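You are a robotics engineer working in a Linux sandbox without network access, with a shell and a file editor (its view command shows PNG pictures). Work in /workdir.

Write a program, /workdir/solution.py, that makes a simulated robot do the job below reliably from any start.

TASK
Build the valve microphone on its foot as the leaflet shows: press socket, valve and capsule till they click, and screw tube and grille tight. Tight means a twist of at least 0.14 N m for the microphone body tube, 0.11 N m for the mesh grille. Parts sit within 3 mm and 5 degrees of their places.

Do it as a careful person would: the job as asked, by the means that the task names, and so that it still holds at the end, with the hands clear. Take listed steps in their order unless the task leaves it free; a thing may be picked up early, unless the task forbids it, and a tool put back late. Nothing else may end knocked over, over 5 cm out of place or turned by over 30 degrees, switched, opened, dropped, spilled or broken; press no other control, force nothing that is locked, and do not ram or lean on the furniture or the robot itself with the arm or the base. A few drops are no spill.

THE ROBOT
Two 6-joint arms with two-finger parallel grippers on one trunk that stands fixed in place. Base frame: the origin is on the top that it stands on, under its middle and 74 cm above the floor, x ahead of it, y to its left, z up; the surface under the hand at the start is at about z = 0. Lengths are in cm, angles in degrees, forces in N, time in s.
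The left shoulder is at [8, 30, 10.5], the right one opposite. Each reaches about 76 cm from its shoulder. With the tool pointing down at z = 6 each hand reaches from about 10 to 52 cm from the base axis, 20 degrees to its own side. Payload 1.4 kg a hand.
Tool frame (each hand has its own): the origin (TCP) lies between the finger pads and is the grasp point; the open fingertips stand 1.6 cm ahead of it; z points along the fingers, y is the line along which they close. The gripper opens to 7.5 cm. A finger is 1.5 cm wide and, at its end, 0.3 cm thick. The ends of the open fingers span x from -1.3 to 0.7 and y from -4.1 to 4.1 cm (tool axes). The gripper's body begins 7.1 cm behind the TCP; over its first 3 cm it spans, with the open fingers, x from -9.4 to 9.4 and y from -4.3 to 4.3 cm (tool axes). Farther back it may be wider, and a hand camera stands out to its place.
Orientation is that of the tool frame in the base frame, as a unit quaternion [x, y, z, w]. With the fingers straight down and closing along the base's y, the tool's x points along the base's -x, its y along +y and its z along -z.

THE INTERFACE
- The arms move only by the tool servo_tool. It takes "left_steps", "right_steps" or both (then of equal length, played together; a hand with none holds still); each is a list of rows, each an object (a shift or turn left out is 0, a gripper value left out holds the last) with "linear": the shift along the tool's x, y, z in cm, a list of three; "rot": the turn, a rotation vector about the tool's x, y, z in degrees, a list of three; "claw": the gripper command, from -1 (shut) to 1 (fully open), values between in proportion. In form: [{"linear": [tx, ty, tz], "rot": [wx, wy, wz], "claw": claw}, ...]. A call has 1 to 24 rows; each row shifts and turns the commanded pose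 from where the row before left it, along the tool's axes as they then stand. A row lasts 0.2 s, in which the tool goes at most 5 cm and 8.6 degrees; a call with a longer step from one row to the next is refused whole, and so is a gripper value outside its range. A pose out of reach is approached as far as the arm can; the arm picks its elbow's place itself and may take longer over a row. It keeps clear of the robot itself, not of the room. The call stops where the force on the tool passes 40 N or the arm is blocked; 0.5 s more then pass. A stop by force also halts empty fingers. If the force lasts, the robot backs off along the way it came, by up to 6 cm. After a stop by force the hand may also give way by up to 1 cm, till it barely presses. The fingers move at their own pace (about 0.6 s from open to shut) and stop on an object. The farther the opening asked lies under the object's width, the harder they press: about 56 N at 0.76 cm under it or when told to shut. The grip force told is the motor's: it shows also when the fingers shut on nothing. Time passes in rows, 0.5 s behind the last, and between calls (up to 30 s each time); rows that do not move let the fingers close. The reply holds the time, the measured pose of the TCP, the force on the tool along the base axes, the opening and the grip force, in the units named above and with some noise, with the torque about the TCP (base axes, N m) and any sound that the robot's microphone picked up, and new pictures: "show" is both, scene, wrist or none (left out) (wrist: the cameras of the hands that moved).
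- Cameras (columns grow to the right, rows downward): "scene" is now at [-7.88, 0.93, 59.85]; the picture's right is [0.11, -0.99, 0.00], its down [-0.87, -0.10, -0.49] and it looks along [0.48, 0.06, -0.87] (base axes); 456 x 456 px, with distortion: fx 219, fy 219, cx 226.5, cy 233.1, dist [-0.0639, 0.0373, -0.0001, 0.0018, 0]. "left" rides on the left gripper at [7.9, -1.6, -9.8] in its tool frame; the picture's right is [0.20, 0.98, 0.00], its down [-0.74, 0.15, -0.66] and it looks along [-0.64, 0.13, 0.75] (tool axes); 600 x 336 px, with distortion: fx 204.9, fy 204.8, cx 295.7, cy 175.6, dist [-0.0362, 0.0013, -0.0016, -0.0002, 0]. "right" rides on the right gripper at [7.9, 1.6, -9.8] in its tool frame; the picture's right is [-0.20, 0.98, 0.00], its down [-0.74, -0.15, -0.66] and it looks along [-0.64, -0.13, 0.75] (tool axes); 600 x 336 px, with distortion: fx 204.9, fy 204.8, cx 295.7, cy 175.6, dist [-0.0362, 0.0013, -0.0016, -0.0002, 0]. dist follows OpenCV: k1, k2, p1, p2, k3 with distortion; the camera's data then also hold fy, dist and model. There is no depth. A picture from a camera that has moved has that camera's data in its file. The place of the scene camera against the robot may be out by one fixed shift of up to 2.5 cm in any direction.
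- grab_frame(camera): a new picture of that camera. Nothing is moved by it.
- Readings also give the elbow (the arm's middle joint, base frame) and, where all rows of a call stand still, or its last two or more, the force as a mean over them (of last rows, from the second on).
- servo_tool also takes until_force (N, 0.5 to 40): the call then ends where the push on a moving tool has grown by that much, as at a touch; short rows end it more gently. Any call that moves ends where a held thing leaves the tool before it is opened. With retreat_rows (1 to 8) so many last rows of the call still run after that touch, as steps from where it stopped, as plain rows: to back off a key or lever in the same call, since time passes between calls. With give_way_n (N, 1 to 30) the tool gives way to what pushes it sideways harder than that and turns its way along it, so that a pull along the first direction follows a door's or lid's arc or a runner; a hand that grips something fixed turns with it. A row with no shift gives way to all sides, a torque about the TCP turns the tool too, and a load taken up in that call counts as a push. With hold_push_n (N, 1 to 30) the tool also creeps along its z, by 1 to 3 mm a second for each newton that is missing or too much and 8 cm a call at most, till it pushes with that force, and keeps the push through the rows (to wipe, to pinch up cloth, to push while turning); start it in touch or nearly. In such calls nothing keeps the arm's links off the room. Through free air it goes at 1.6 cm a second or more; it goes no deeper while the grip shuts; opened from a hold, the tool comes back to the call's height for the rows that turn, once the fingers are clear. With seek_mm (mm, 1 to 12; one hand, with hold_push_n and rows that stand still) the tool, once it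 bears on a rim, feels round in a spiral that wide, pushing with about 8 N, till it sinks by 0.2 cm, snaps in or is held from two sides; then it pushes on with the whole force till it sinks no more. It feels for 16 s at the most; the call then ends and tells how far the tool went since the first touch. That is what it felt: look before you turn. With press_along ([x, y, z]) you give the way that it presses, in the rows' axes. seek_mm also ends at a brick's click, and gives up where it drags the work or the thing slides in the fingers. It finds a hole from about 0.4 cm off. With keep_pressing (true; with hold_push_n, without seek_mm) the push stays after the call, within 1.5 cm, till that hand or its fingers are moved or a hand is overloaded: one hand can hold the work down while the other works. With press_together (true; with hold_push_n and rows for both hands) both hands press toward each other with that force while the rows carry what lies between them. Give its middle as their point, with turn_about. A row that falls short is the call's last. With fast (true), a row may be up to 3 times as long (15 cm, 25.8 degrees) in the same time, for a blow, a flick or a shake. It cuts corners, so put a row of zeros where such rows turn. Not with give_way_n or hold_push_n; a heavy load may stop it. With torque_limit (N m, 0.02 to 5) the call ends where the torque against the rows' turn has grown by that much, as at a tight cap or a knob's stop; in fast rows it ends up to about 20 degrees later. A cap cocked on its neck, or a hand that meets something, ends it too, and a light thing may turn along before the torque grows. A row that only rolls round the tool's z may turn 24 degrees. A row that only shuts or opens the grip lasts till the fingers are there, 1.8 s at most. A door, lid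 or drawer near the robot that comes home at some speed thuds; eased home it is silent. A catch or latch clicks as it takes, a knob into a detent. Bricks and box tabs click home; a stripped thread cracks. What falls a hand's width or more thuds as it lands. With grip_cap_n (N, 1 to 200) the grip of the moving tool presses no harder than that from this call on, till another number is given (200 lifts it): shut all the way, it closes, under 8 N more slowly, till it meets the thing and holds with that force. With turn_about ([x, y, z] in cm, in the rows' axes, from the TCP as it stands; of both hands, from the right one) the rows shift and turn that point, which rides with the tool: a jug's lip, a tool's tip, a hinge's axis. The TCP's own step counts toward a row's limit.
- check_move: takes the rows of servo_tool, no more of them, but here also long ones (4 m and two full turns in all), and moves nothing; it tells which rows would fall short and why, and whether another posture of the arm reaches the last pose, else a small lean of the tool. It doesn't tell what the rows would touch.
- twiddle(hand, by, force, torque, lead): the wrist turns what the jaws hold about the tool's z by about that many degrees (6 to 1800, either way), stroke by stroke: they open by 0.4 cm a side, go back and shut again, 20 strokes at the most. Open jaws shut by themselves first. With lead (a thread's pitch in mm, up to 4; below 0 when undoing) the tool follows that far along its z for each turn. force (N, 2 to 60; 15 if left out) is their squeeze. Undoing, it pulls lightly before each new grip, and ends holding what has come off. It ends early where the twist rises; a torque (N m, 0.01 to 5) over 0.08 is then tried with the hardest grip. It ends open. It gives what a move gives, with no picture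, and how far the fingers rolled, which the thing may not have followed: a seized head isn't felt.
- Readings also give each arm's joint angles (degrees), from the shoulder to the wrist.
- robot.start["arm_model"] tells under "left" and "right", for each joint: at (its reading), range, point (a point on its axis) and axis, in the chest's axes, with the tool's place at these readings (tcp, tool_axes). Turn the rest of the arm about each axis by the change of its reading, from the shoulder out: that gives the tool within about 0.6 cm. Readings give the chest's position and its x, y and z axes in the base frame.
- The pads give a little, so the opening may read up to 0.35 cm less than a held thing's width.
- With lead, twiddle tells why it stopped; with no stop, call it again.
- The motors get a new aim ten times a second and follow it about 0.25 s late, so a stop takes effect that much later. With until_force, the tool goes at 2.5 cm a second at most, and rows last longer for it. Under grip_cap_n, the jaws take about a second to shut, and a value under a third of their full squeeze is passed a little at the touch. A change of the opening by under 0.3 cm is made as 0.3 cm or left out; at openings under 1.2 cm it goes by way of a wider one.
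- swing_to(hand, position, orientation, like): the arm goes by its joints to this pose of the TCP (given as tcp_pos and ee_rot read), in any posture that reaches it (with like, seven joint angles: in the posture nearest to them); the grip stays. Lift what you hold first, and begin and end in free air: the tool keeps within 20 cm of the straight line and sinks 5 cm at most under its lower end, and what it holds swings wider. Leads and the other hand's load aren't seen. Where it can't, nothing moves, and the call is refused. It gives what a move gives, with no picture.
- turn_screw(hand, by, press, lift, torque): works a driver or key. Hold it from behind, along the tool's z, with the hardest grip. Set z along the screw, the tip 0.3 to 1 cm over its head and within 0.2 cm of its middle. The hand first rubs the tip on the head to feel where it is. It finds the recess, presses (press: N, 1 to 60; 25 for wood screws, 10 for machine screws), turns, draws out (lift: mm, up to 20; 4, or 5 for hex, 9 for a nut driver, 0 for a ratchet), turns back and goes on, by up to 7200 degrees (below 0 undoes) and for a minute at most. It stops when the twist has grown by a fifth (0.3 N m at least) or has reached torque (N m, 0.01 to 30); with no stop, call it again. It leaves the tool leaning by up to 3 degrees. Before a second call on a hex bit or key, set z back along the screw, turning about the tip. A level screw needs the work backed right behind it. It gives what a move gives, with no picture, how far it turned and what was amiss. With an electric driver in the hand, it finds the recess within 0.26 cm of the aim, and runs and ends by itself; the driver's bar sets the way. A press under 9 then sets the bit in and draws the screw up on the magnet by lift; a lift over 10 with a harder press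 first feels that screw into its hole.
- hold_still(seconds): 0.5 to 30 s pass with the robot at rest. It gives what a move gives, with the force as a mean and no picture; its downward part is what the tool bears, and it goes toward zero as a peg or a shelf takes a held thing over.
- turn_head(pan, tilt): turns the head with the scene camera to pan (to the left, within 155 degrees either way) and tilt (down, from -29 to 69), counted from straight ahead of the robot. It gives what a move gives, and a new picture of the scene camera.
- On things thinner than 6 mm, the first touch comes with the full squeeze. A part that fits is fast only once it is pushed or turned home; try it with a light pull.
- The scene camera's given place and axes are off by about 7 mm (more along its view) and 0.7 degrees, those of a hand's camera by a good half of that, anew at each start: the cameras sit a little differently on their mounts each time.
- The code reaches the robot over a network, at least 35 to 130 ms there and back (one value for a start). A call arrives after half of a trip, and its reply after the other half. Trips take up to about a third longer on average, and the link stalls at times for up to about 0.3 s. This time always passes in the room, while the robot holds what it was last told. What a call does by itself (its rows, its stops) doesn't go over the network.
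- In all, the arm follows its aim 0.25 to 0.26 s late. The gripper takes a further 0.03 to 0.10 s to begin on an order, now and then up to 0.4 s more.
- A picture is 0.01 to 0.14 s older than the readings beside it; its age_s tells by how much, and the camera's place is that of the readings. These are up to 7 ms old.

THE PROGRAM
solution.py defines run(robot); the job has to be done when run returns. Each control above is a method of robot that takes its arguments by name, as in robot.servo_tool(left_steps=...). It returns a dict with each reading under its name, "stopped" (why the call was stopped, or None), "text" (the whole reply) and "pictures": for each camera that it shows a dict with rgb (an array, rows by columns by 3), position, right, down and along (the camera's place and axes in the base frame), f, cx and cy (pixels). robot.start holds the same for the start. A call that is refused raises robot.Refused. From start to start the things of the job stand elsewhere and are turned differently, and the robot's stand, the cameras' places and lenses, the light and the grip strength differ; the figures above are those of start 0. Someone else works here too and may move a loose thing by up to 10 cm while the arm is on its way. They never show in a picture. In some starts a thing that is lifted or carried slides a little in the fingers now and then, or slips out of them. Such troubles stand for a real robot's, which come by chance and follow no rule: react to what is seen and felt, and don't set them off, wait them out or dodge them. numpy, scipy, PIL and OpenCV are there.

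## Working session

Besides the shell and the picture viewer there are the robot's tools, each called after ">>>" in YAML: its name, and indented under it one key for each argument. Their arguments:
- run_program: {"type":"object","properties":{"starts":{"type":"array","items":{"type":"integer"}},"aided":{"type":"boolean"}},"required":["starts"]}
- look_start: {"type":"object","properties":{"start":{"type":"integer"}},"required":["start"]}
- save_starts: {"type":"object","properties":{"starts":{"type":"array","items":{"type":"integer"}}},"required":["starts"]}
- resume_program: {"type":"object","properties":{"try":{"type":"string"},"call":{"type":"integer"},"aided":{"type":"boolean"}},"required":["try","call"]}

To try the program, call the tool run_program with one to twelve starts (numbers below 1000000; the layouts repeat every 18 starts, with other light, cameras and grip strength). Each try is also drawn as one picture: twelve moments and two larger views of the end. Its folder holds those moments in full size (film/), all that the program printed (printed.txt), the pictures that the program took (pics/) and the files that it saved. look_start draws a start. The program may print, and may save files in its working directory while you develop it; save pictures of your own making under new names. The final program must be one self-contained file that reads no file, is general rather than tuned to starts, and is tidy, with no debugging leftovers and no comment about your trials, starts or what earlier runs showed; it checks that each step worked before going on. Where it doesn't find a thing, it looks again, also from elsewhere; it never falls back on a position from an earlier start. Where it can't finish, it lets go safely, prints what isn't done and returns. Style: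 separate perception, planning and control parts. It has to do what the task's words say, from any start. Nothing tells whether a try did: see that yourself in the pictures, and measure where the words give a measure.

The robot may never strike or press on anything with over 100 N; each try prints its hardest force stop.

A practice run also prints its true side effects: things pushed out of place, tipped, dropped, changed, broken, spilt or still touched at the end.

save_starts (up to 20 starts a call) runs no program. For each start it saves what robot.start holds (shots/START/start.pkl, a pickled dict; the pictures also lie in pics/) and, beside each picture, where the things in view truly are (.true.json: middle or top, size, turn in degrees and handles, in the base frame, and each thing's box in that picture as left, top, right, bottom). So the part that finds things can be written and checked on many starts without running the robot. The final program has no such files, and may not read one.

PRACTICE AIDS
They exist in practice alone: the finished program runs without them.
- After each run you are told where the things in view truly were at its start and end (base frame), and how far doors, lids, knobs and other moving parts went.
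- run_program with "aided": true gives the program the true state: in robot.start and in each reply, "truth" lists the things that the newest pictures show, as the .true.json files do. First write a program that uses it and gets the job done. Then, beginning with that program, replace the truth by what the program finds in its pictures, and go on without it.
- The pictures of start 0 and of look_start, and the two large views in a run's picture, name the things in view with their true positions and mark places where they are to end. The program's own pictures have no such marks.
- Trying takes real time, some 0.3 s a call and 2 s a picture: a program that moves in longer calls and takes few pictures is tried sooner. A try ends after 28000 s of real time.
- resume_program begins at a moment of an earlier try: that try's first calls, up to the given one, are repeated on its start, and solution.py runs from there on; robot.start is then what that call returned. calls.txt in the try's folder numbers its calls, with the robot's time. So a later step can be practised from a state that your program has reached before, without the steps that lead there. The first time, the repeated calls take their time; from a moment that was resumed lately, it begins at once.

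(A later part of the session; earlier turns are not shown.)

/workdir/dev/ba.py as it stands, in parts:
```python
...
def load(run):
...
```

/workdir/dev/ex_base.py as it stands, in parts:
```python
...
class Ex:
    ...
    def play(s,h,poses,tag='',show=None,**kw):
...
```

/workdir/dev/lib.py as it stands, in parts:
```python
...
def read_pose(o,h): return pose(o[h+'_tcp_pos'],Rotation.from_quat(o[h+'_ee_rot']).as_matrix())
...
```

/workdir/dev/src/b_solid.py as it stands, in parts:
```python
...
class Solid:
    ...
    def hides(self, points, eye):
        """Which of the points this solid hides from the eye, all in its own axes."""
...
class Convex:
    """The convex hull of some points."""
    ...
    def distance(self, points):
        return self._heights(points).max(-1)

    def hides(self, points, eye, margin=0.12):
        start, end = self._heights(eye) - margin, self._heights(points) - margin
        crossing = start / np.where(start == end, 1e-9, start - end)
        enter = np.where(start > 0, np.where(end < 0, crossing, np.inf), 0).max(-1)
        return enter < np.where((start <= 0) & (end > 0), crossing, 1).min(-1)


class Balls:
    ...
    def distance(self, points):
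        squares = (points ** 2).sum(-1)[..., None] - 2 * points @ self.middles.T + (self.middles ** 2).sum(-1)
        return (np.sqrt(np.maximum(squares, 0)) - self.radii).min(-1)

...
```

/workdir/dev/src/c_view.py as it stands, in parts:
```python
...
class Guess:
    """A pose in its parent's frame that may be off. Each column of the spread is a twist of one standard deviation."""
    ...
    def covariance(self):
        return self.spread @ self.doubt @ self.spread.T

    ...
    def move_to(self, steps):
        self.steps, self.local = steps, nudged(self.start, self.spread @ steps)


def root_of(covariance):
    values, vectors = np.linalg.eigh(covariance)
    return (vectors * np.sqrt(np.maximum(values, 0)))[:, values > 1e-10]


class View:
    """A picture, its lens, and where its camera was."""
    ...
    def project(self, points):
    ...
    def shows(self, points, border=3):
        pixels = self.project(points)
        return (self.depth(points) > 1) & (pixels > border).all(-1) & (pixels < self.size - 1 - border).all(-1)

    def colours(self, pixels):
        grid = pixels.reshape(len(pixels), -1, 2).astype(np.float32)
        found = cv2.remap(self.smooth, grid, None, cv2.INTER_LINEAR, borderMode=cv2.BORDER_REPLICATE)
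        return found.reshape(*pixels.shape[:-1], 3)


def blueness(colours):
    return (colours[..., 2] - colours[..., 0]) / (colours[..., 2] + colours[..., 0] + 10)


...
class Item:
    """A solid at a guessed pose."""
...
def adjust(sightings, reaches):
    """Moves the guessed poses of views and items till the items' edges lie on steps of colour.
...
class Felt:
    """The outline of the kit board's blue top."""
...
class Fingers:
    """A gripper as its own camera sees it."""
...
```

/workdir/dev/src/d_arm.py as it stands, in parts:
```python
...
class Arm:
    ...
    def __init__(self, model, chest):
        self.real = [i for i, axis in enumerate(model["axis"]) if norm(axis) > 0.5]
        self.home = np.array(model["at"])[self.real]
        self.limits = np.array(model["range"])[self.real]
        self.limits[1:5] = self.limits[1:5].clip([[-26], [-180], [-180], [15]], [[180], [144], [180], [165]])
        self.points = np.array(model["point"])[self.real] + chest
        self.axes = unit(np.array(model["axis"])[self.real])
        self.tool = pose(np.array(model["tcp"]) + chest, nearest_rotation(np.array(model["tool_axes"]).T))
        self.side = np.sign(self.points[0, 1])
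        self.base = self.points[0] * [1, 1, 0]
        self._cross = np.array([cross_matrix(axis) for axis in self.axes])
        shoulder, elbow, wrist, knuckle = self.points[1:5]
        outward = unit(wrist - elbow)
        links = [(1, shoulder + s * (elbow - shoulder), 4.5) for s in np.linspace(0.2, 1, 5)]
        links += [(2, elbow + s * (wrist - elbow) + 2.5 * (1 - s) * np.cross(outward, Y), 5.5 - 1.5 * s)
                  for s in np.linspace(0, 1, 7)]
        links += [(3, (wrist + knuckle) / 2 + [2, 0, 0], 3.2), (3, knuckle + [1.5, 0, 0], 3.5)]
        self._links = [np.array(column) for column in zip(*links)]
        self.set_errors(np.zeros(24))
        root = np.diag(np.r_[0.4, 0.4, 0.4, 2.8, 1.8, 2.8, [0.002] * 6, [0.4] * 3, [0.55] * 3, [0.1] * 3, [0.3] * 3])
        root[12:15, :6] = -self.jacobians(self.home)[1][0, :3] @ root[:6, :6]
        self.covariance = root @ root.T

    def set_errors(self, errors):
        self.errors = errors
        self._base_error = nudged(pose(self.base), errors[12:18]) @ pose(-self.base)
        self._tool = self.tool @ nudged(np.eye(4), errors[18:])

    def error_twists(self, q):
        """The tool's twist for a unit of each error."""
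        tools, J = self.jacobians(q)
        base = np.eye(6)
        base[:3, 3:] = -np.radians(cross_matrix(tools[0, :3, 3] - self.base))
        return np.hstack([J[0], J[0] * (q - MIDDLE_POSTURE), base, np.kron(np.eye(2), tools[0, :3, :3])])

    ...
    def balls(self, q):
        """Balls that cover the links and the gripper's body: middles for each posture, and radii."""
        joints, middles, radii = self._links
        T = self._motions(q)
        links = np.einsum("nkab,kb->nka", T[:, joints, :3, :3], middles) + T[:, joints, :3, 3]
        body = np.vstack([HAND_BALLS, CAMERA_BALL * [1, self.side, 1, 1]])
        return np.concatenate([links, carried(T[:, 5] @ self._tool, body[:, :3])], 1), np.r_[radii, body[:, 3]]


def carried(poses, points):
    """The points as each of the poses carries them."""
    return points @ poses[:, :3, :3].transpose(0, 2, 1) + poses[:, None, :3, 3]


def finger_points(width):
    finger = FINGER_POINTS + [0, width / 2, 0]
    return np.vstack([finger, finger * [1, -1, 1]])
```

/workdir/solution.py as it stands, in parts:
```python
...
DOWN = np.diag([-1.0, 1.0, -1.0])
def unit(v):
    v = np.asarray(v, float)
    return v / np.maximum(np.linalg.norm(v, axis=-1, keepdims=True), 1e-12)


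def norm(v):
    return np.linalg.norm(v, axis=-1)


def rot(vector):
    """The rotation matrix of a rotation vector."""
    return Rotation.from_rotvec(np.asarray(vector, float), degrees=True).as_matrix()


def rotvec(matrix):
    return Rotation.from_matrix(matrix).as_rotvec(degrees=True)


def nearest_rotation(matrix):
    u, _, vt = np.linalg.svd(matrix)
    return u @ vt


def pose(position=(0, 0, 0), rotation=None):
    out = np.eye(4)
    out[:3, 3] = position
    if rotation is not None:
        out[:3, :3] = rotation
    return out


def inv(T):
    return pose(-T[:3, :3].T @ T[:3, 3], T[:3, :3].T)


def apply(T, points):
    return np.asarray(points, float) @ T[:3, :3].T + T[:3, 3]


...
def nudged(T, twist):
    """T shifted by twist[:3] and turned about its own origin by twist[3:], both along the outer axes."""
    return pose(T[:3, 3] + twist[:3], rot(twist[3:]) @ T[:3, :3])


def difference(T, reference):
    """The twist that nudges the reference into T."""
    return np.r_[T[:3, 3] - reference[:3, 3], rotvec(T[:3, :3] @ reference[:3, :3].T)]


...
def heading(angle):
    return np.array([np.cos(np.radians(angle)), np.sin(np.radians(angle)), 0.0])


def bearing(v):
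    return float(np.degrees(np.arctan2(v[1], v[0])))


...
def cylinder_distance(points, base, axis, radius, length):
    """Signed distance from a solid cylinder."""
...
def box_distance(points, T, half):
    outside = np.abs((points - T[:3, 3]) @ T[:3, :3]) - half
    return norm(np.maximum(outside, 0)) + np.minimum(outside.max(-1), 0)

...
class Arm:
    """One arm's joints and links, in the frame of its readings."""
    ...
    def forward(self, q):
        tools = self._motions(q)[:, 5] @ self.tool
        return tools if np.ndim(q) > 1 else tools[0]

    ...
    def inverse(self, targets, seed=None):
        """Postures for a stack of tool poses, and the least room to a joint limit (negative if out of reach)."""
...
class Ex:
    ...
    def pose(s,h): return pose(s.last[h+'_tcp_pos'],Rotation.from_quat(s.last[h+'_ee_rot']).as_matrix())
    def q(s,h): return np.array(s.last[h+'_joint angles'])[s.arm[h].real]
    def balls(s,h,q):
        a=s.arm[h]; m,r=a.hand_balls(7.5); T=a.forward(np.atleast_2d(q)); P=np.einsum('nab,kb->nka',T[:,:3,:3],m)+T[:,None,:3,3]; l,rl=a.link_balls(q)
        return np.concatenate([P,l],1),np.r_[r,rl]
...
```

```bash
cd /workdir; export OMP_NUM_THREADS=1; cat > dev/src/f_plan.py <<'E'
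# ======================================================================================================
# Planning: clearance and paths
# ======================================================================================================


class Room:
    """What one hand has to keep clear of, with its fingers at some opening and with what it carries."""

    def __init__(self, scene, hand, width, load=None, leave_out=()):
        self.arm, self.scene = hand.arm, scene
        self.points = finger_points(width) if load is None else np.vstack([finger_points(width), load])
        self.cylinders = [cylinder for part in scene.standing() if part not in leave_out for cylinder in part.cylinders()]
        self.cylinders.append((apply(scene.board, RING_PLACE), Z, RING.radius, RING.length))
        self.cylinders.append((scene.origin, Z, 6.5, 70))
        other = hand.other
        middles, radii = other.arm.balls(other.posture)
        fingers = apply(other.T, finger_points(other.width)[::3])
        self.other_arm = Balls(np.vstack([middles[0], fingers]), np.r_[radii, np.ones(len(fingers))] + 1.5)

    def _distance(self, points):
        on_board = apply(inv(self.scene.board), points)
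        distances = [points[..., 2], box_distance(on_board, pose(), BOARD_HALF + Z * BOARD_TOP)]
        distances += [fixture.distance(on_board) for fixture in self.scene.fixtures]
        distances += [cylinder_distance(points, *cylinder) for cylinder in self.cylinders]
        return np.min(distances, axis=0)

    def clearance(self, postures):
        """For each posture, the least gap of the fingers and the load, or of the rest less an allowance."""
        postures = np.atleast_2d(postures)
        points = carried(self.arm.forward(postures), self.points)
        middles, radii = self.arm.balls(postures)
        own_base = cylinder_distance(middles[:, 12:], self.arm.base, Z, 6.0, 15.0) - radii[12:]
        bulk = np.minimum(self._distance(middles), self.other_arm.distance(middles)) - radii
        fine = np.minimum(self._distance(points).min(1), self.other_arm.distance(points[:, ::3]).min(1))
        return np.minimum(fine, np.minimum(bulk.min(1), own_base.min(1)) - 0.6)

    def passable(self, start, end, margin):
        """Whether the straight way between two postures keeps the margin, or at least that of its ends."""
        line = np.linspace(start, end, int(np.abs(end - start).max() / 2) + 3)
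        if len(line) > 12 and self.clearance(line[3:-3:4]).min() < -3:
            return False
        gaps = self.clearance(line)
        steps = np.arange(len(line))
        return bool((gaps >= np.minimum(margin, np.minimum(gaps[0] + 0.1 * steps, gaps[-1] + 0.1 * steps[::-1]) - 0.15)).all())

    def route(self, start, goal, rng, margin=1.8):
        """Postures from start to goal with a free straight way between each two, or None."""
        if self.passable(start, goal, margin):
            return [start, goal]
        trees = [[start]], [[goal]]
        for attempt in range(260):
            grown, met = trees[attempt % 2], trees[1 - attempt % 2]
            way = grown[rng.integers(len(grown)) if attempt > 30 else 0]
            spread = min(3 + attempt / 6, 22) * np.array([1, 0.7, 0.7, 1.2, 1, 1.5])
            step = rng.uniform(0, 0.4) * (met[0][0] - way[-1]) + rng.normal(0, spread) + rng.uniform() * np.array([0, -12, -22, 0, 0, 0])
            via = np.clip(way[-1] + step, self.arm.limits[:, 0] + 3, self.arm.limits[:, 1] - 3)
            if self.clearance(via)[0] < margin or not self.passable(way[-1], via, margin):
                continue
            grown.append(way + [via])
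            for rest in [met[0]] + sorted(met[1:], key=lambda other: norm(other[-1] - via))[:3]:
                if self.passable(via, rest[-1], margin):
                    joined = grown[-1] + rest[::-1]
                    return self._shortened(joined[::-1] if attempt % 2 else joined, margin)
        return None

    def _shortened(self, way, margin):
        for skip in range(len(way) - 1, 1, -1):
            for first in range(len(way) - skip):
                if self.passable(way[first], way[first + skip], margin):
                    return self._shortened(way[:first + 1] + way[first + skip:], margin)
        return way


def pointing(yaw, pitch):
    """The tool turned from straight down so that its camera looks toward the yaw, its fingers pitched that way."""
    return rot([0, 0, yaw]) @ rot([0, -pitch, 0]) @ DOWN


def choose_viewpoint(scene, hand, room, spots, wanted, rng):
    """The posture whose camera best shows the spots that are still wanted, and how well it shows each of them."""
    count = 500
    places = spots[rng.choice(len(spots), count, p=wanted / wanted.sum())] * [1, 1, 0]
    yaws = [bearing(place - hand.arm.base) + rng.uniform(-110, 110) for place in places]
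    targets = [pose(place + heading(yaw) * rng.uniform(-5, 7) + Z * rng.uniform(9, 22), pointing(yaw, rng.uniform(-15, 15)))
               for place, yaw in zip(places, yaws)]
    postures, reach = hand.arm.inverse(targets)
    postures = postures[reach > 5]
    postures = postures[room.clearance(postures) > 2.2][:120] if len(postures) else postures
    if not len(postures):
        return None, np.zeros(len(spots))
    fingers, shown = Fingers(Guess(pose()), hand.width), []
    for T in hand.arm.forward(postures):
        in_tool = apply(inv(T), spots)
        seen = apply(inv(hand.mount), in_tool)
        framed = (np.abs(seen[:, :2]) < seen[:, 2:] * [1.25, 0.72]).all(1) & ~fingers.hides(in_tool, hand.mount[:3, 3])
        rays = spots - apply(T, hand.mount[:3, 3])
        shown.append(framed * np.minimum(30 / norm(rays), 1) ** 2 * np.minimum(-1.3 * unit(rays)[:, 2], 1))
    best = np.argmax(np.array(shown) @ wanted)
    return postures[best], shown[best]
E
cat > dev/src/g_hand.py <<'E'
# ======================================================================================================
# Control: the two hands
# ======================================================================================================

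FULL_OPENING = 7.5
FRICTION_LAG = np.array([0.27, 0.6, 0.6, 0.5, 0.55, 0.55])


class Trouble(Exception):
    """A step did not work out."""


class Body:
    """The robot and its latest reply."""

    def __init__(self, robot):
        self.robot, self.reply = robot, robot.start
        self.left, self.right = self.hands = [Hand(self, name) for name in ("left", "right")]
        self.left.other, self.right.other = self.right, self.left

    def call(self, control, **arguments):
        try:
            self.reply = getattr(self.robot, control)(**arguments)
        except self.robot.Refused as refusal:
            raise Trouble(f"the robot refused a call: {refusal}")
        for hand in self.hands:
            hand.read(self.reply)
        return self.reply

    def shoot(self, camera):
        return Shot(camera, self.call("grab_frame", camera=camera)["pictures"][camera], self.hands)


class Hand:
    """Moves one arm. It follows how far the joints lag behind their command and where they stand in their play."""

    def __init__(self, body, name):
        start = body.robot.start
        self.body, self.name, self.other = body, name, None
        self.arm, self.motors = (Arm(start["arm_model"][name], np.array(start["chest position"])) for _ in range(2))
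        self.lag, self.play = np.zeros(6), np.zeros(6)
        self.read(start)
        self.mount = inv(self.motors.forward(self.q)) @ camera_pose(start["pictures"][name])

    def read(self, reply):
        told = pose(reply[self.name + "_tcp_pos"], Rotation.from_quat(reply[self.name + "_ee_rot"]).as_matrix())
        self.q = self.motors.inverse(told, np.array(reply[self.name + "_joint angles"])[self.arm.real])[0][0]
        self.width = reply[self.name + "_width"]
        self.force = np.array(reply[self.name + "_wrist_force"])
        self.torque = np.array(reply[self.name + "_torque"])

    @property
    def posture(self):
        return self.q - self.play

    @property
    def T(self):
        return self.arm.forward(self.posture)

    def servo(self, rows, **options):
        return self.body.call("servo_tool", **{self.name + "_steps": rows}, **options)

    def follow(self, postures, **options):
        """Runs through the postures, one a row, each joint led by what friction and play take from it."""
        for first in range(0, len(postures), 23):
            chunk, before = postures[first:first + 23], self.q
            aims, reached, lead = [self.q + self.lag], self.posture, self.lag + self.play
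            for posture in chunk:
                moving = np.abs(posture - reached) > 0.03
                lead = np.where(moving, np.sign(posture - reached) * (FRICTION_LAG + BACKLASH), lead)
                reached = np.where(moving, posture, reached)
                aims.append(reached + lead)
            tools = self.motors.forward(np.array(aims))
            steps = [inv(a) @ b for a, b in zip(tools, tools[1:])]
            rows = [{"linear": step[:3, 3].tolist(), "rot": rotvec(step[:3, :3]).tolist()} for step in steps]
            reply = self.servo(rows + [{"linear": [0, 0, 0]}], **options)
            self.lag = np.where(np.abs(aims[-1] - aims[0]) > 0.01, lead * FRICTION_LAG / (FRICTION_LAG + BACKLASH), self.lag)
            self.play = np.where(len(chunk) > 3 and np.abs(chunk[-1] - chunk[0]) > 1, np.sign(lead) * BACKLASH,
                                 np.clip(self.play + self.q - before, -BACKLASH, BACKLASH))
            if reply["stopped"]:
                return False
        return True

    def travel(self, way):
        """Goes along straight lines between postures, easing into and out of each."""
        for start, end in zip(way, way[1:]):
            tools = self.arm.forward(np.linspace(start, end, 9))
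            turn = sum(norm(difference(b, a)[3:]) for a, b in zip(tools, tools[1:]))
            length = norm(np.diff(tools[:, :3, 3], axis=0)).sum()
            count = int(max(length / 2.4, turn / 4.8, np.abs(end - start).max() / 5)) + 4
            pace = np.cumsum(np.minimum(np.minimum(np.arange(count) + 1, count - np.arange(count)), 3))
            if not self.follow(start + (end - start) * pace[:, None] / pace[-1]):
                raise Trouble(f"the {self.name} arm was stopped on its way")

    def line_to(self, target, step):
        """Postures along the straight line of the tool to the target."""
        T = self.T
        twist = difference(target, T)
        count = int(max(norm(twist[:3]), norm(twist[3:]) / 4) / step) + 1
        postures, reach = self.arm.inverse([nudged(T, twist * (k + 1) / count) for k in range(count)], self.posture)
        if reach.min() < -0.5:
            raise Trouble(f"the {self.name} hand cannot reach")
        return postures

    def glide(self, target, tolerance=0.1, step=0.6, tries=4):
        """Moves the tool straight to the target and corrects until its fingertips are within the tolerance."""
        for _ in range(tries):
            if not self.follow(self.line_to(target, step)):
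                raise Trouble(f"the {self.name} hand met something")
            error = difference(target, self.T)
            if norm(error[:3]) + 0.04 * norm(error[3:]) < tolerance:
                break

    def set_opening(self, width, force=200):
        self.servo([{"claw": float(np.clip(2 * width / FULL_OPENING - 1, -1, 1))}, {"linear": [0, 0, 0]}], grip_cap_n=force)
E
cat > dev/src/e_scene.py <<'E'
# ======================================================================================================
# Perception: where the board, the parts and the hands are
# ======================================================================================================

LEAFLET = Convex([(x, y, z) for y in (-27, 33) for x, z in ((13.2, 0), (22.8, 27), (60, 27), (60, 0))])
BESIDE_BOARD = box([-13, 34.5, 0], [25, 70, 9])
UNSEEN_PARTS = box([-19, -35, 0], [14, 35, 12])


def camera_pose(picture):
    axes = np.column_stack([picture["right"], picture["down"], picture["along"]])
    return pose(picture["position"], nearest_rotation(axes))


class Shot:
    """A picture, and how the hands stood when it was taken."""

    def __init__(self, camera, picture, hands):
        self.picture = picture
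        self.hand = next((hand for hand in hands if hand.name == camera), None)
        self.stances = {hand: (hand.posture, hand.width) for hand in hands}


class Scene:
    """What is known of the work place. Its frame is fixed to the board as the head's camera first shows it."""

    def __init__(self, hands):
        self.hands = hands
        self.parts = {name: Part(name) for name in SOLIDS}
        self.board, self.origin, self.head_error = pose(), np.zeros(3), np.zeros(6)
        self.fixtures = [LEAFLET, BESIDE_BOARD, UNSEEN_PARTS]

    def standing(self):
        """The parts whose place is known and that are in no hand."""
        return [part for part in self.parts.values() if part.local is not None and part.hand is None]

    def find_board(self, shot):
        camera = Guess(camera_pose(shot.picture), np.diag([0.05, 0.05, 1.6, 0.7, 0.7, 0.05]))
        view = self._view(shot, camera)
        xs, ys = np.arange(0, 60, 0.5), np.arange(-55, 65, 0.5)
        ground = np.stack([*np.meshgrid(xs, ys, indexing="ij"), np.full((len(xs), len(ys)), BOARD_TOP)], -1)
        hue = blueness(view.colours(view.project(ground)))
        hidden = np.any([thing.hides(ground.reshape(-1, 3), view.eye) for thing in view.blockers], axis=0)
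        votes = np.tanh(10 * (hue - 0.04)) * (view.shows(ground) & ~hidden.reshape(hue.shape))
        tried = []
        for yaw in range(-16, 17, 2):
            patch = np.stack([*np.mgrid[-20:20.1:0.5, -38:38.1:0.5]], -1) @ rot([0, 0, yaw])[:2, :2]
            sums = cv2.filter2D(votes, -1, (np.abs(patch) < FELT_HALF[:2]).all(-1).astype(float),
                                borderType=cv2.BORDER_CONSTANT)
            tried.append((sums.max(), yaw, ground.reshape(-1, 3)[sums.argmax()] * [1, 1, 0]))
        score, yaw, middle = max(tried, key=lambda entry: entry[0])
        felt = Felt(Guess(pose(middle, rot([0, 0, yaw])), np.diag([2.0, 2, 0, 0, 0, 3])))
        support = adjust([(view, felt, view.blockers)], (14, 8, 4, 2))[felt][0]
        self.board, self.head_error = felt.guess.T, camera.spread @ camera.steps
        return support > 0.25

    def calibrate(self, shots):
        """Learns where each hand's camera sits from its fingers, then each arm's errors from the felt's outline."""
        for hand in self.hands:
            own = [shot for shot in shots if shot.hand is hand]
            self._find_mount(hand, own)
            hand.arm.covariance[12:18, 12:18] += np.diag([1.6, 1.6, 0, 0, 0, 0.9]) ** 2
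            for shot in own:
                self.locate(shot)
        shifts = [hand.arm.forward(hand.arm.home) - hand.motors.forward(hand.arm.home) for hand in self.hands]
        self.origin = np.mean(shifts, axis=0)[:3, 3] * [1, 1, 0]

    @staticmethod
    def _find_mount(hand, shots):
        spread = np.kron(np.eye(2), hand.mount[:3, :3]) @ np.diag([0.25, 0.25, 0.5, 0.25, 0.25, 0.25])
        tried = []
        for start in ((0, 0, 0), (0, 0, 1.5), (0, 0, -1.5), (0, 1.5, 0), (0, -1.5, 0), (1.5, 0, 0), (-1.5, 0, 0)):
            mount = Guess(hand.mount, spread)
            mount.move_to(np.r_[start, 0, 0, 0])
            sightings = [(View(shot.picture, mount), Fingers(Guess(pose()), shot.stances[hand][1]), []) for shot in shots]
            tried.append((sum(suit for suit, _ in adjust(sightings, (14, 8, 4, 2)).values()), mount.T))
        hand.mount = max(tried, key=lambda entry: entry[0])[1]

    def _view(self, shot, camera):
        """The view of a shot, with the robot's own parts as what may hide things."""
        view = View(shot.picture, camera)
        view.blockers = []
        for hand, (posture, width) in shot.stances.items():
            if hand is shot.hand:
                view.blockers.append(Fingers(camera.parent, width))
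            else:
                middles, radii = hand.arm.balls(posture)
                fingers = apply(hand.arm.forward(posture), finger_points(width)[::3])
                view.blockers.append(Balls(np.vstack([middles[0], fingers]), np.r_[radii, 0 * fingers[:, 0]] + 1.0))
        return view

    def view(self, shot, drift=0.1):
        """The view of a shot as the arm's errors, or the head's, are known now. The joints may have drifted since."""
        hand = shot.hand
        if hand is None:
            camera = nudged(camera_pose(shot.picture), self.head_error)
            return self._view(shot, Guess(camera, np.diag([3, 3, 3, 3, 3, 3]) * drift))
        posture = shot.stances[hand][0]
        root = root_of(hand.arm.covariance + np.diag(np.r_[[drift] * 6, [0] * 12, [drift / 5] * 3, [0] * 3]) ** 2)
        tool = Guess(hand.arm.forward(posture), hand.arm.error_twists(posture) @ root)
        tool.root = root
        return self._view(shot, Guess(hand.mount, FIXED, tool))

    def landmarks(self):
        return [Felt(Guess(self.board)), Item(RING, Guess(self.board @ pose(RING_PLACE)))]

    def locate(self, shot):
        """Learns the arm's errors from the felt's outline alone, starting from several guesses."""
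        tried, rng = [], np.random.default_rng(0)
        for attempt in range(8):
            view, felt = self.view(shot), Felt(Guess(self.board))
            tool = view.guess.parent
            doubt = np.sqrt(np.trace(tool.covariance[3:, 3:]))
            tool.move_to(rng.normal(size=len(tool.steps)) * (attempt > 0))
            suit, amount = adjust([(view, felt, view.blockers)], (40, 25, 14, 8, 4, 2) if doubt > 1.5 else (14, 8, 4, 2))[felt]
            tried.append((suit * amount - tool.steps @ tool.steps, tool))
            if suit > 0.5 and amount > 100:
                break
        score, tool = max(tried, key=lambda entry: entry[0])
        if score > 25:
            self._learn(shot.hand.arm, tool)
        return score

    @staticmethod
    def _learn(arm, tool):
        arm.set_errors(arm.errors + tool.root @ tool.steps)
        arm.covariance = tool.root @ tool.doubt @ tool.root.T


class Part:
    def __init__(self, name):
        self.name, self.solid = name, SOLIDS[name]
        self.local = self.hand = None
E
cat > dev/src/h_job.py <<'E'
class Job:
    def __init__(self, robot):
        self.body = Body(robot)
        self.hands = self.body.hands
        self.scene = Scene(self.hands)
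        self.rng = np.random.default_rng(0)

    def go(self, hand, posture, room):
        way = room.route(hand.posture, posture, self.rng)
        if way is None:
            raise Trouble(f"the {hand.name} arm finds no free way")
        hand.travel(way)

    def park(self, hand):
        posture = np.array([-35 * hand.arm.side, -12, 90, 75, 90, 0])
        self.go(hand, posture, Room(self.scene, hand, hand.width))

    def survey(self):
        shots = [Shot(name, picture, self.hands) for name, picture in self.body.reply["pictures"].items()]
        self.scene.find_board(next(shot for shot in shots if shot.hand is None))
        for hand in self.hands:
            hand.travel([hand.posture, np.array([0, -10, 92, 80, 90, 0])])
        spots = apply(self.scene.board, [(x, y, 2.5) for x in range(-18, 13, 2) for y in range(-34, 35, 2)])
        wanted = np.ones(len(spots))
        for hand in self.hands:
            self.park(hand.other)
            for _ in range(3):
                room = Room(self.scene, hand, hand.width)
                posture, shown = choose_viewpoint(self.scene, hand, room, spots, wanted, self.rng)
                self.go(hand, posture, room)
                shots.append(self.body.shoot(hand.name))
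                wanted *= 1 - 0.8 * shown
        self.park(hand)
        shots.append(self.body.shoot("scene"))
        self.scene.calibrate(shots)
        return shots
E
cat > dev/zdev.py <<'E'
import pickle, time
class Logged:
    def __init__(s,robot): s.r=robot; s.start=robot.start; s.Refused=robot.Refused; s.log=[('start',{},robot.start)]
    def __getattr__(s,n):
        def f(**k):
            o=getattr(s.r,n)(**k); s.log.append((n,k,o)); return o
        return f
def run(robot):
    np.set_printoptions(precision=2,suppress=True,linewidth=200)
    r=Logged(robot)
    try: dev_main(r)
    finally: pickle.dump(r.log,open('log.pkl','wb'))
E
cat > dev/x_survey.py <<'E'
def dev_main(r):
    j=Job(r); shots=j.survey()
    pickle.dump([(s.hand.name if s.hand else 'scene',s.picture,{h.name:v for h,v in s.stances.items()}) for s in shots],open('shots.pkl','wb'))
    b=[t for t in r.start['truth'] if 'board' in t['name']][0]
    print(j.scene.board[:2,3]-b['centre'][:2],j.scene.origin,len(r.log),r.log[-1][2]['time'])
    for h in j.hands: print(h.arm.errors[:6],h.arm.errors[12:18])
E
cat > dev/build.sh <<'E'
#!/bin/bash
# build.sh [extra dev files]
cd /workdir; python - "$@" <<'P'
import sys,glob
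parts=[open(f).read().strip('\n') for f in sorted(glob.glob('dev/src/*.py'))+sys.argv[1:]]
open('solution.py','w').write('\n\n\n'.join(parts)+'\n'); compile(open('solution.py').read(),'s','exec')
P
E
chmod +x dev/build.sh
cat > dev/fake.py <<'E'
"""kinematic stand-in for the robot, for dry runs"""
import sys;sys.path.insert(0,'/workdir/dev')
from lib import *
class Fake:
    class Refused(Exception): pass
    def __init__(s,n):
        s.start=pickle.load(open(f'/workdir/shots/{n}/start.pkl','rb')); s.o=dict(s.start); s.a={h:Arm(s.start['arm_model'][h],np.array(s.start['chest position'])) for h in('left','right')}; s.n=0
    def servo_tool(s,**k):
        s.n+=1
        for h in s.a:
            T=read_pose(s.o,h); q=np.array(s.o[h+'_joint angles']); a=s.a[h]
            for r in k.get(h+'_steps',[]):
                assert norm(r.get('linear',[0]))<5 and norm(r.get('rot',[0]))<8.6,r
                T=T@pose(r.get('linear',[0,0,0]),rot(r.get('rot',[0,0,0]))); q[a.real]=a.inverse(T,q[a.real])[0][0]; s.o['time']+=.1
                if 'claw' in r: s.o[h+'_width']=(r['claw']+1)*3.75
            s.o[h+'_tcp_pos']=T[:3,3]; s.o[h+'_ee_rot']=Rotation.from_matrix(T[:3,:3]).as_quat(); s.o[h+'_joint angles']=q
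        return dict(s.o)
    def grab_frame(s,camera): print(camera,[s.o[h+'_tcp_pos'] for h in s.a],s.o.get(camera+'_joint angles')); return dict(s.o)
if __name__=='__main__':
    t=time.time(); r=Fake(int(sys.argv[1])); j=Job(r); j.scene.calibrate=lambda s:0; j.survey(); print(time.time()-t,r.n,r.o['time'],j.scene.board[:3,3],j.scene.head_error)
E
python dev/fake.py 0; python dev/fake.py 4
```

```text
Traceback (most recent call last):
  File "/workdir/dev/fake.py", line 20, in <module>
    t=time.time(); r=Fake(int(sys.argv[1])); j=Job(r); j.scene.calibrate=lambda s:0; j.survey(); print(time.time()-t,r.n,r.o['time'],j.scene.board[:3,3],j.scene.head_error)
                                                                                     ~~~~~~~~^^
  File "/workdir/dev/src/h_job.py", line 20, in survey
    self.scene.find_board(next(shot for shot in shots if shot.hand is None))
    ~~~~~~~~~~~~~~~~~~~~~^^^^^^^^^^^^^^^^^^^^^^^^^^^^^^^^^^^^^^^^^^^^^^^^^^^
  File "/workdir/dev/src/e_scene.py", line 39, in find_board
    view = self._view(shot, camera)
  File "/workdir/dev/src/e_scene.py", line 87, in _view
    middles, radii = hand.arm.balls(posture)
                     ~~~~~~~~~~~~~~^^^^^^^^^
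  File "/workdir/dev/src/d_arm.py", line 109, in balls
    return np.concatenate([links, carried(T[:, 5] @ self._tool, body[:, :3])], 1), np.r_[radii, body[:, 3]]
           ~~~~~~~~~~~~~~^^^^^^^^^^^^^^^^^^^^^^^^^^^^^^^^^^^^^^^^^^^^^^^^^^^^^^^^
ValueError: all the input array dimensions except for the concatenation axis must match exactly, but along dimension 0, the array at index 0 has size 14 and the array at index 1 has size 1
Traceback (most recent call last):
  File "/workdir/dev/fake.py", line 20, in <module>
    t=time.time(); r=Fake(int(sys.argv[1])); j=Job(r); j.scene.calibrate=lambda s:0; j.survey(); print(time.time()-t,r.n,r.o['time'],j.scene.board[:3,3],j.scene.head_error)
                                                                                     ~~~~~~~~^^
  File "/workdir/dev/src/h_job.py", line 20, in survey
    self.scene.find_board(next(shot for shot in shots if shot.hand is None))
    ~~~~~~~~~~~~~~~~~~~~~^^^^^^^^^^^^^^^^^^^^^^^^^^^^^^^^^^^^^^^^^^^^^^^^^^^
  File "/workdir/dev/src/e_scene.py", line 39, in find_board
    view = self._view(shot, camera)
  File "/workdir/dev/src/e_scene.py", line 87, in _view
    middles, radii = hand.arm.balls(posture)
                     ~~~~~~~~~~~~~~^^^^^^^^^
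  File "/workdir/dev/src/d_arm.py", line 109, in balls
    return np.concatenate([links, carried(T[:, 5] @ self._tool, body[:, :3])], 1), np.r_[radii, body[:, 3]]
           ~~~~~~~~~~~~~~^^^^^^^^^^^^^^^^^^^^^^^^^^^^^^^^^^^^^^^^^^^^^^^^^^^^^^^^
ValueError: all the input array dimensions except for the concatenation axis must match exactly, but along dimension 0, the array at index 0 has size 14 and the array at index 1 has size 1
```

```bash
cd /workdir; export OMP_NUM_THREADS=1; python - <<'E'
s=open('dev/src/d_arm.py').read()
s=s.replace('np.einsum("nkab,kb->nka", T[:, joints, :3, :3], middles) + T[:, joints, :3, 3]','np.einsum("nkab,kb->nka", T[:, joints, :3, :3], middles) + T[..., :3, 3][:, joints]')
open('dev/src/d_arm.py','w').write(s)
E
ls dev/src; python dev/fake.py 0; python dev/fake.py 4
```

```text
a0_head.py
a_geom.py
b_solid.py
b_things.py
c_view.py
d_arm.py
e_scene.py
f_plan.py
g_hand.py
h_job.pyTraceback (most recent call last):
  File "/workdir/dev/fake.py", line 20, in <module>
    t=time.time(); r=Fake(int(sys.argv[1])); j=Job(r); j.scene.calibrate=lambda s:0; j.survey(); print(time.time()-t,r.n,r.o['time'],j.scene.board[:3,3],j.scene.head_error)
                                                                                     ~~~~~~~~^^
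  File "/workdir/dev/src/h_job.py", line 30, in survey
    self.go(hand, posture, room)
    ~~~~~~~^^^^^^^^^^^^^^^^^^^^^
  File "/workdir/dev/src/h_job.py", line 9, in go
    way = room.route(hand.posture, posture, self.rng)
  File "/workdir/dev/src/f_plan.py", line 48, in route
    if self.passable(start, goal, margin):
       ~~~~~~~~~~~~~^^^^^^^^^^^^^^^^^^^^^
  File "/workdir/dev/src/f_plan.py", line 39, in passable
    line = np.linspace(start, end, int(np.abs(end - start).max() / 2) + 3)
                                              ~~~~^~~~~~~
TypeError: unsupported operand type(s) for -: 'NoneType' and 'float'
Traceback (most recent call last):
  File "/workdir/dev/fake.py", line 20, in <module>
    t=time.time(); r=Fake(int(sys.argv[1])); j=Job(r); j.scene.calibrate=lambda s:0; j.survey(); print(time.time()-t,r.n,r.o['time'],j.scene.board[:3,3],j.scene.head_error)
                                                                                     ~~~~~~~~^^
  File "/workdir/dev/src/h_job.py", line 26, in survey
    self.park(hand.other)
    ~~~~~~~~~^^^^^^^^^^^^
  File "/workdir/dev/src/h_job.py", line 16, in park
    self.go(hand, posture, Room(self.scene, hand, hand.width))
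    ~~~~~~~^^^^^^^^^^^^^^^^^^^^^^^^^^^^^^^^^^^^^^^^^^^^^^^^^^^
  File "/workdir/dev/src/h_job.py", line 11, in go
    raise Trouble(f"the {hand.name} arm finds no free way")
lib.Trouble: the right arm finds no free way
```

```bash
cd /workdir; export OMP_NUM_THREADS=1; cat > dev/t8.py <<'E'
from fake import *
for n in (0,4):
    r=Fake(n); j=Job(r); sh=Shot('scene',r.start['pictures']['scene'],j.hands); print(j.scene.find_board(sh),j.scene.board[:3,3],j.scene.head_error)
    for h in j.hands:
        room=Room(j.scene,h,7.5); print(h.arm.axes[0],h.arm.limits.tolist())
        for q in ([0,-10,92,80,90,0],[-35*h.arm.side,-12,90,75,90,0]):
            q=np.array(q,float); m,ra=h.arm.balls(q); print(h.arm.forward(q)[:3,3],room.clearance(q),(room._distance(m)-ra).min(),(room._distance(m)-ra).argmin(),(cylinder_distance(m[:,12:],h.arm.base,Z,6,15)-ra[12:]).min(),room._distance(apply(h.arm.forward(q),room.points)).min())
E
cd dev; python t8.py
```

```text
True [32.14 12.63  0.  ] [ 0.   -0.   -2.18 -0.25  0.43 -0.  ]
[ 0.  0. -1.] [[-148.0, 173.0], [-26.0, 118.0], [2.0, 144.0], [-88.0, 88.0], [15.0, 165.0], [-118.0, 118.0]]
[30.06 30.   21.63] [1.2] 1.7969488777525449 0 13.379102936027415 7.892539376136732
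[27.46 45.04 23.87] [1.55] 2.1475435879638205 0 14.230130752978635 10.128237295110036
[0. 0. 1.] [[-148.0, 173.0], [-26.0, 118.0], [2.0, 144.0], [-88.0, 88.0], [15.0, 165.0], [-118.0, 118.0]]
[ 30.07 -30.    21.63] [2.84] 3.4387460080610026 0 13.380964228441076 7.893377783675046
[ 27.46 -14.96  23.87] [2.33] 2.9263534489745098 0 14.232219735965863 10.129241056213903
True [24.53  5.3   0.  ] [ 0.   -0.   -1.97 -0.03  0.47  0.  ]
[ 0.  0. -1.] [[-148.0, 173.0], [-26.0, 118.0], [2.0, 144.0], [-88.0, 88.0], [15.0, 165.0], [-118.0, 118.0]]
[30.09 30.   21.62] [-1.41] -0.8105460625296672 0 13.3745895072839 7.8841095638608465
[27.48 45.04 23.86] [-1.45] -0.8457737147820072 0 14.226319638081321 10.11983866512644
[0. 0. 1.] [[-148.0, 173.0], [-26.0, 118.0], [2.0, 144.0], [-88.0, 88.0], [15.0, 165.0], [-118.0, 118.0]]
[ 30.09 -30.    21.63] [-1.41] -0.8100863678855088 0 13.381155023153855 7.892642257605036
[ 27.48 -14.96  23.87] [-1.45] -0.8452657797127863 0 14.2325805641064 10.128840985025917
```

```bash
cd /workdir; export OMP_NUM_THREADS=1; sed -i 's/for s in np.linspace(0.2, 1, 5)\]/for s in np.linspace(0.5, 1, 4)]/' dev/src/d_arm.py; sed -i 's/middles\[:, 12:\]/middles[:, 11:]/; s/radii\[12:\]/radii[11:]/' dev/src/f_plan.py; sed -i 's/np.array(\[-35 \* hand.arm.side, -12, 90, 75, 90, 0\])/np.array([-35, -12, 90, 75, 90, 0])/' dev/src/h_job.py; python dev/fake.py 0; python dev/fake.py 4
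```

```text
left [array([20.56, 19.79, 18.36]), array([ 27.71, -44.86,  24.4 ])] [ 35.26 -20.62   0.   106.83  82.34  82.8  -29.68]
left [array([31.67, 14.14, 16.13]), array([ 27.71, -44.86,  24.4 ])] [31.51  7.18  0.   87.73 75.04 93.01 12.65]
left [array([22.04, 27.43, 16.73]), array([ 27.71, -44.86,  24.4 ])] [  8.91 -21.54   0.   111.3   81.13  88.08  -6.61]
right [array([27.95, 45.57, 24.26]), array([ 13.36, -11.54,  16.21])] [ 62.55  -9.14   0.   104.15  83.24  91.44  32.8 ]
right [array([27.95, 45.57, 24.26]), array([23.31,  1.93, 17.11])] [60.56 22.83  0.   65.52 81.91 89.8   7.18]
right [array([27.95, 45.57, 24.26]), array([ 19.2 , -11.1 ,  20.15])] [ 55.28  -8.32   0.    93.59  83.83  82.07 -33.36]
scene [array([27.95, 45.57, 24.26]), array([ 27.46, -45.22,  23.91])] None
0.843071699142456 12 17.59999999999998 [32.15 12.64  0.  ] [ 0.   -0.   -2.18 -0.24  0.43 -0.  ]
left [array([32.18, 19.81, 15.94]), array([ 27.73, -44.86,  24.4 ])] [17.87  3.7   0.   91.85 82.9  98.61 72.94]
left [array([13.77, 12.18, 17.16]), array([ 27.73, -44.86,  24.4 ])] [ 63.02 -16.14   0.   106.57  82.69  97.79  51.61]
left [array([25.61, -1.31, 16.91]), array([ 27.73, -44.86,  24.4 ])] [57.14 22.33  0.   66.63 80.21 93.83 21.82]
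right [array([27.43, 45.07, 23.89]), array([ 17.93, -20.3 ,  16.25])] [ 36.46 -21.44   0.   112.48  82.64  91.18  13.82]
right [array([27.43, 45.07, 23.89]), array([13.63, -6.74, 18.66])] [71.73 -5.16  0.   94.45 79.38 88.29 -5.81]
right [array([27.43, 45.07, 23.89]), array([ 32.22, -28.22,  16.09])] [-14.5   -1.1    0.   101.21  82.34  75.77  79.95]
scene [array([27.43, 45.07, 23.89]), array([ 27.63, -45.54,  25.09])] None
0.8525941371917725 13 20.800000000000026 [24.54  5.29  0.  ] [ 0.   -0.   -1.97 -0.03  0.46  0.  ]
```

```bash
cd /workdir; dev/build.sh dev/zdev.py dev/x_survey.py; df -h /workdir | tail -1
```

```text
/dev/vda        252G  1.9G   80G   3% /
```

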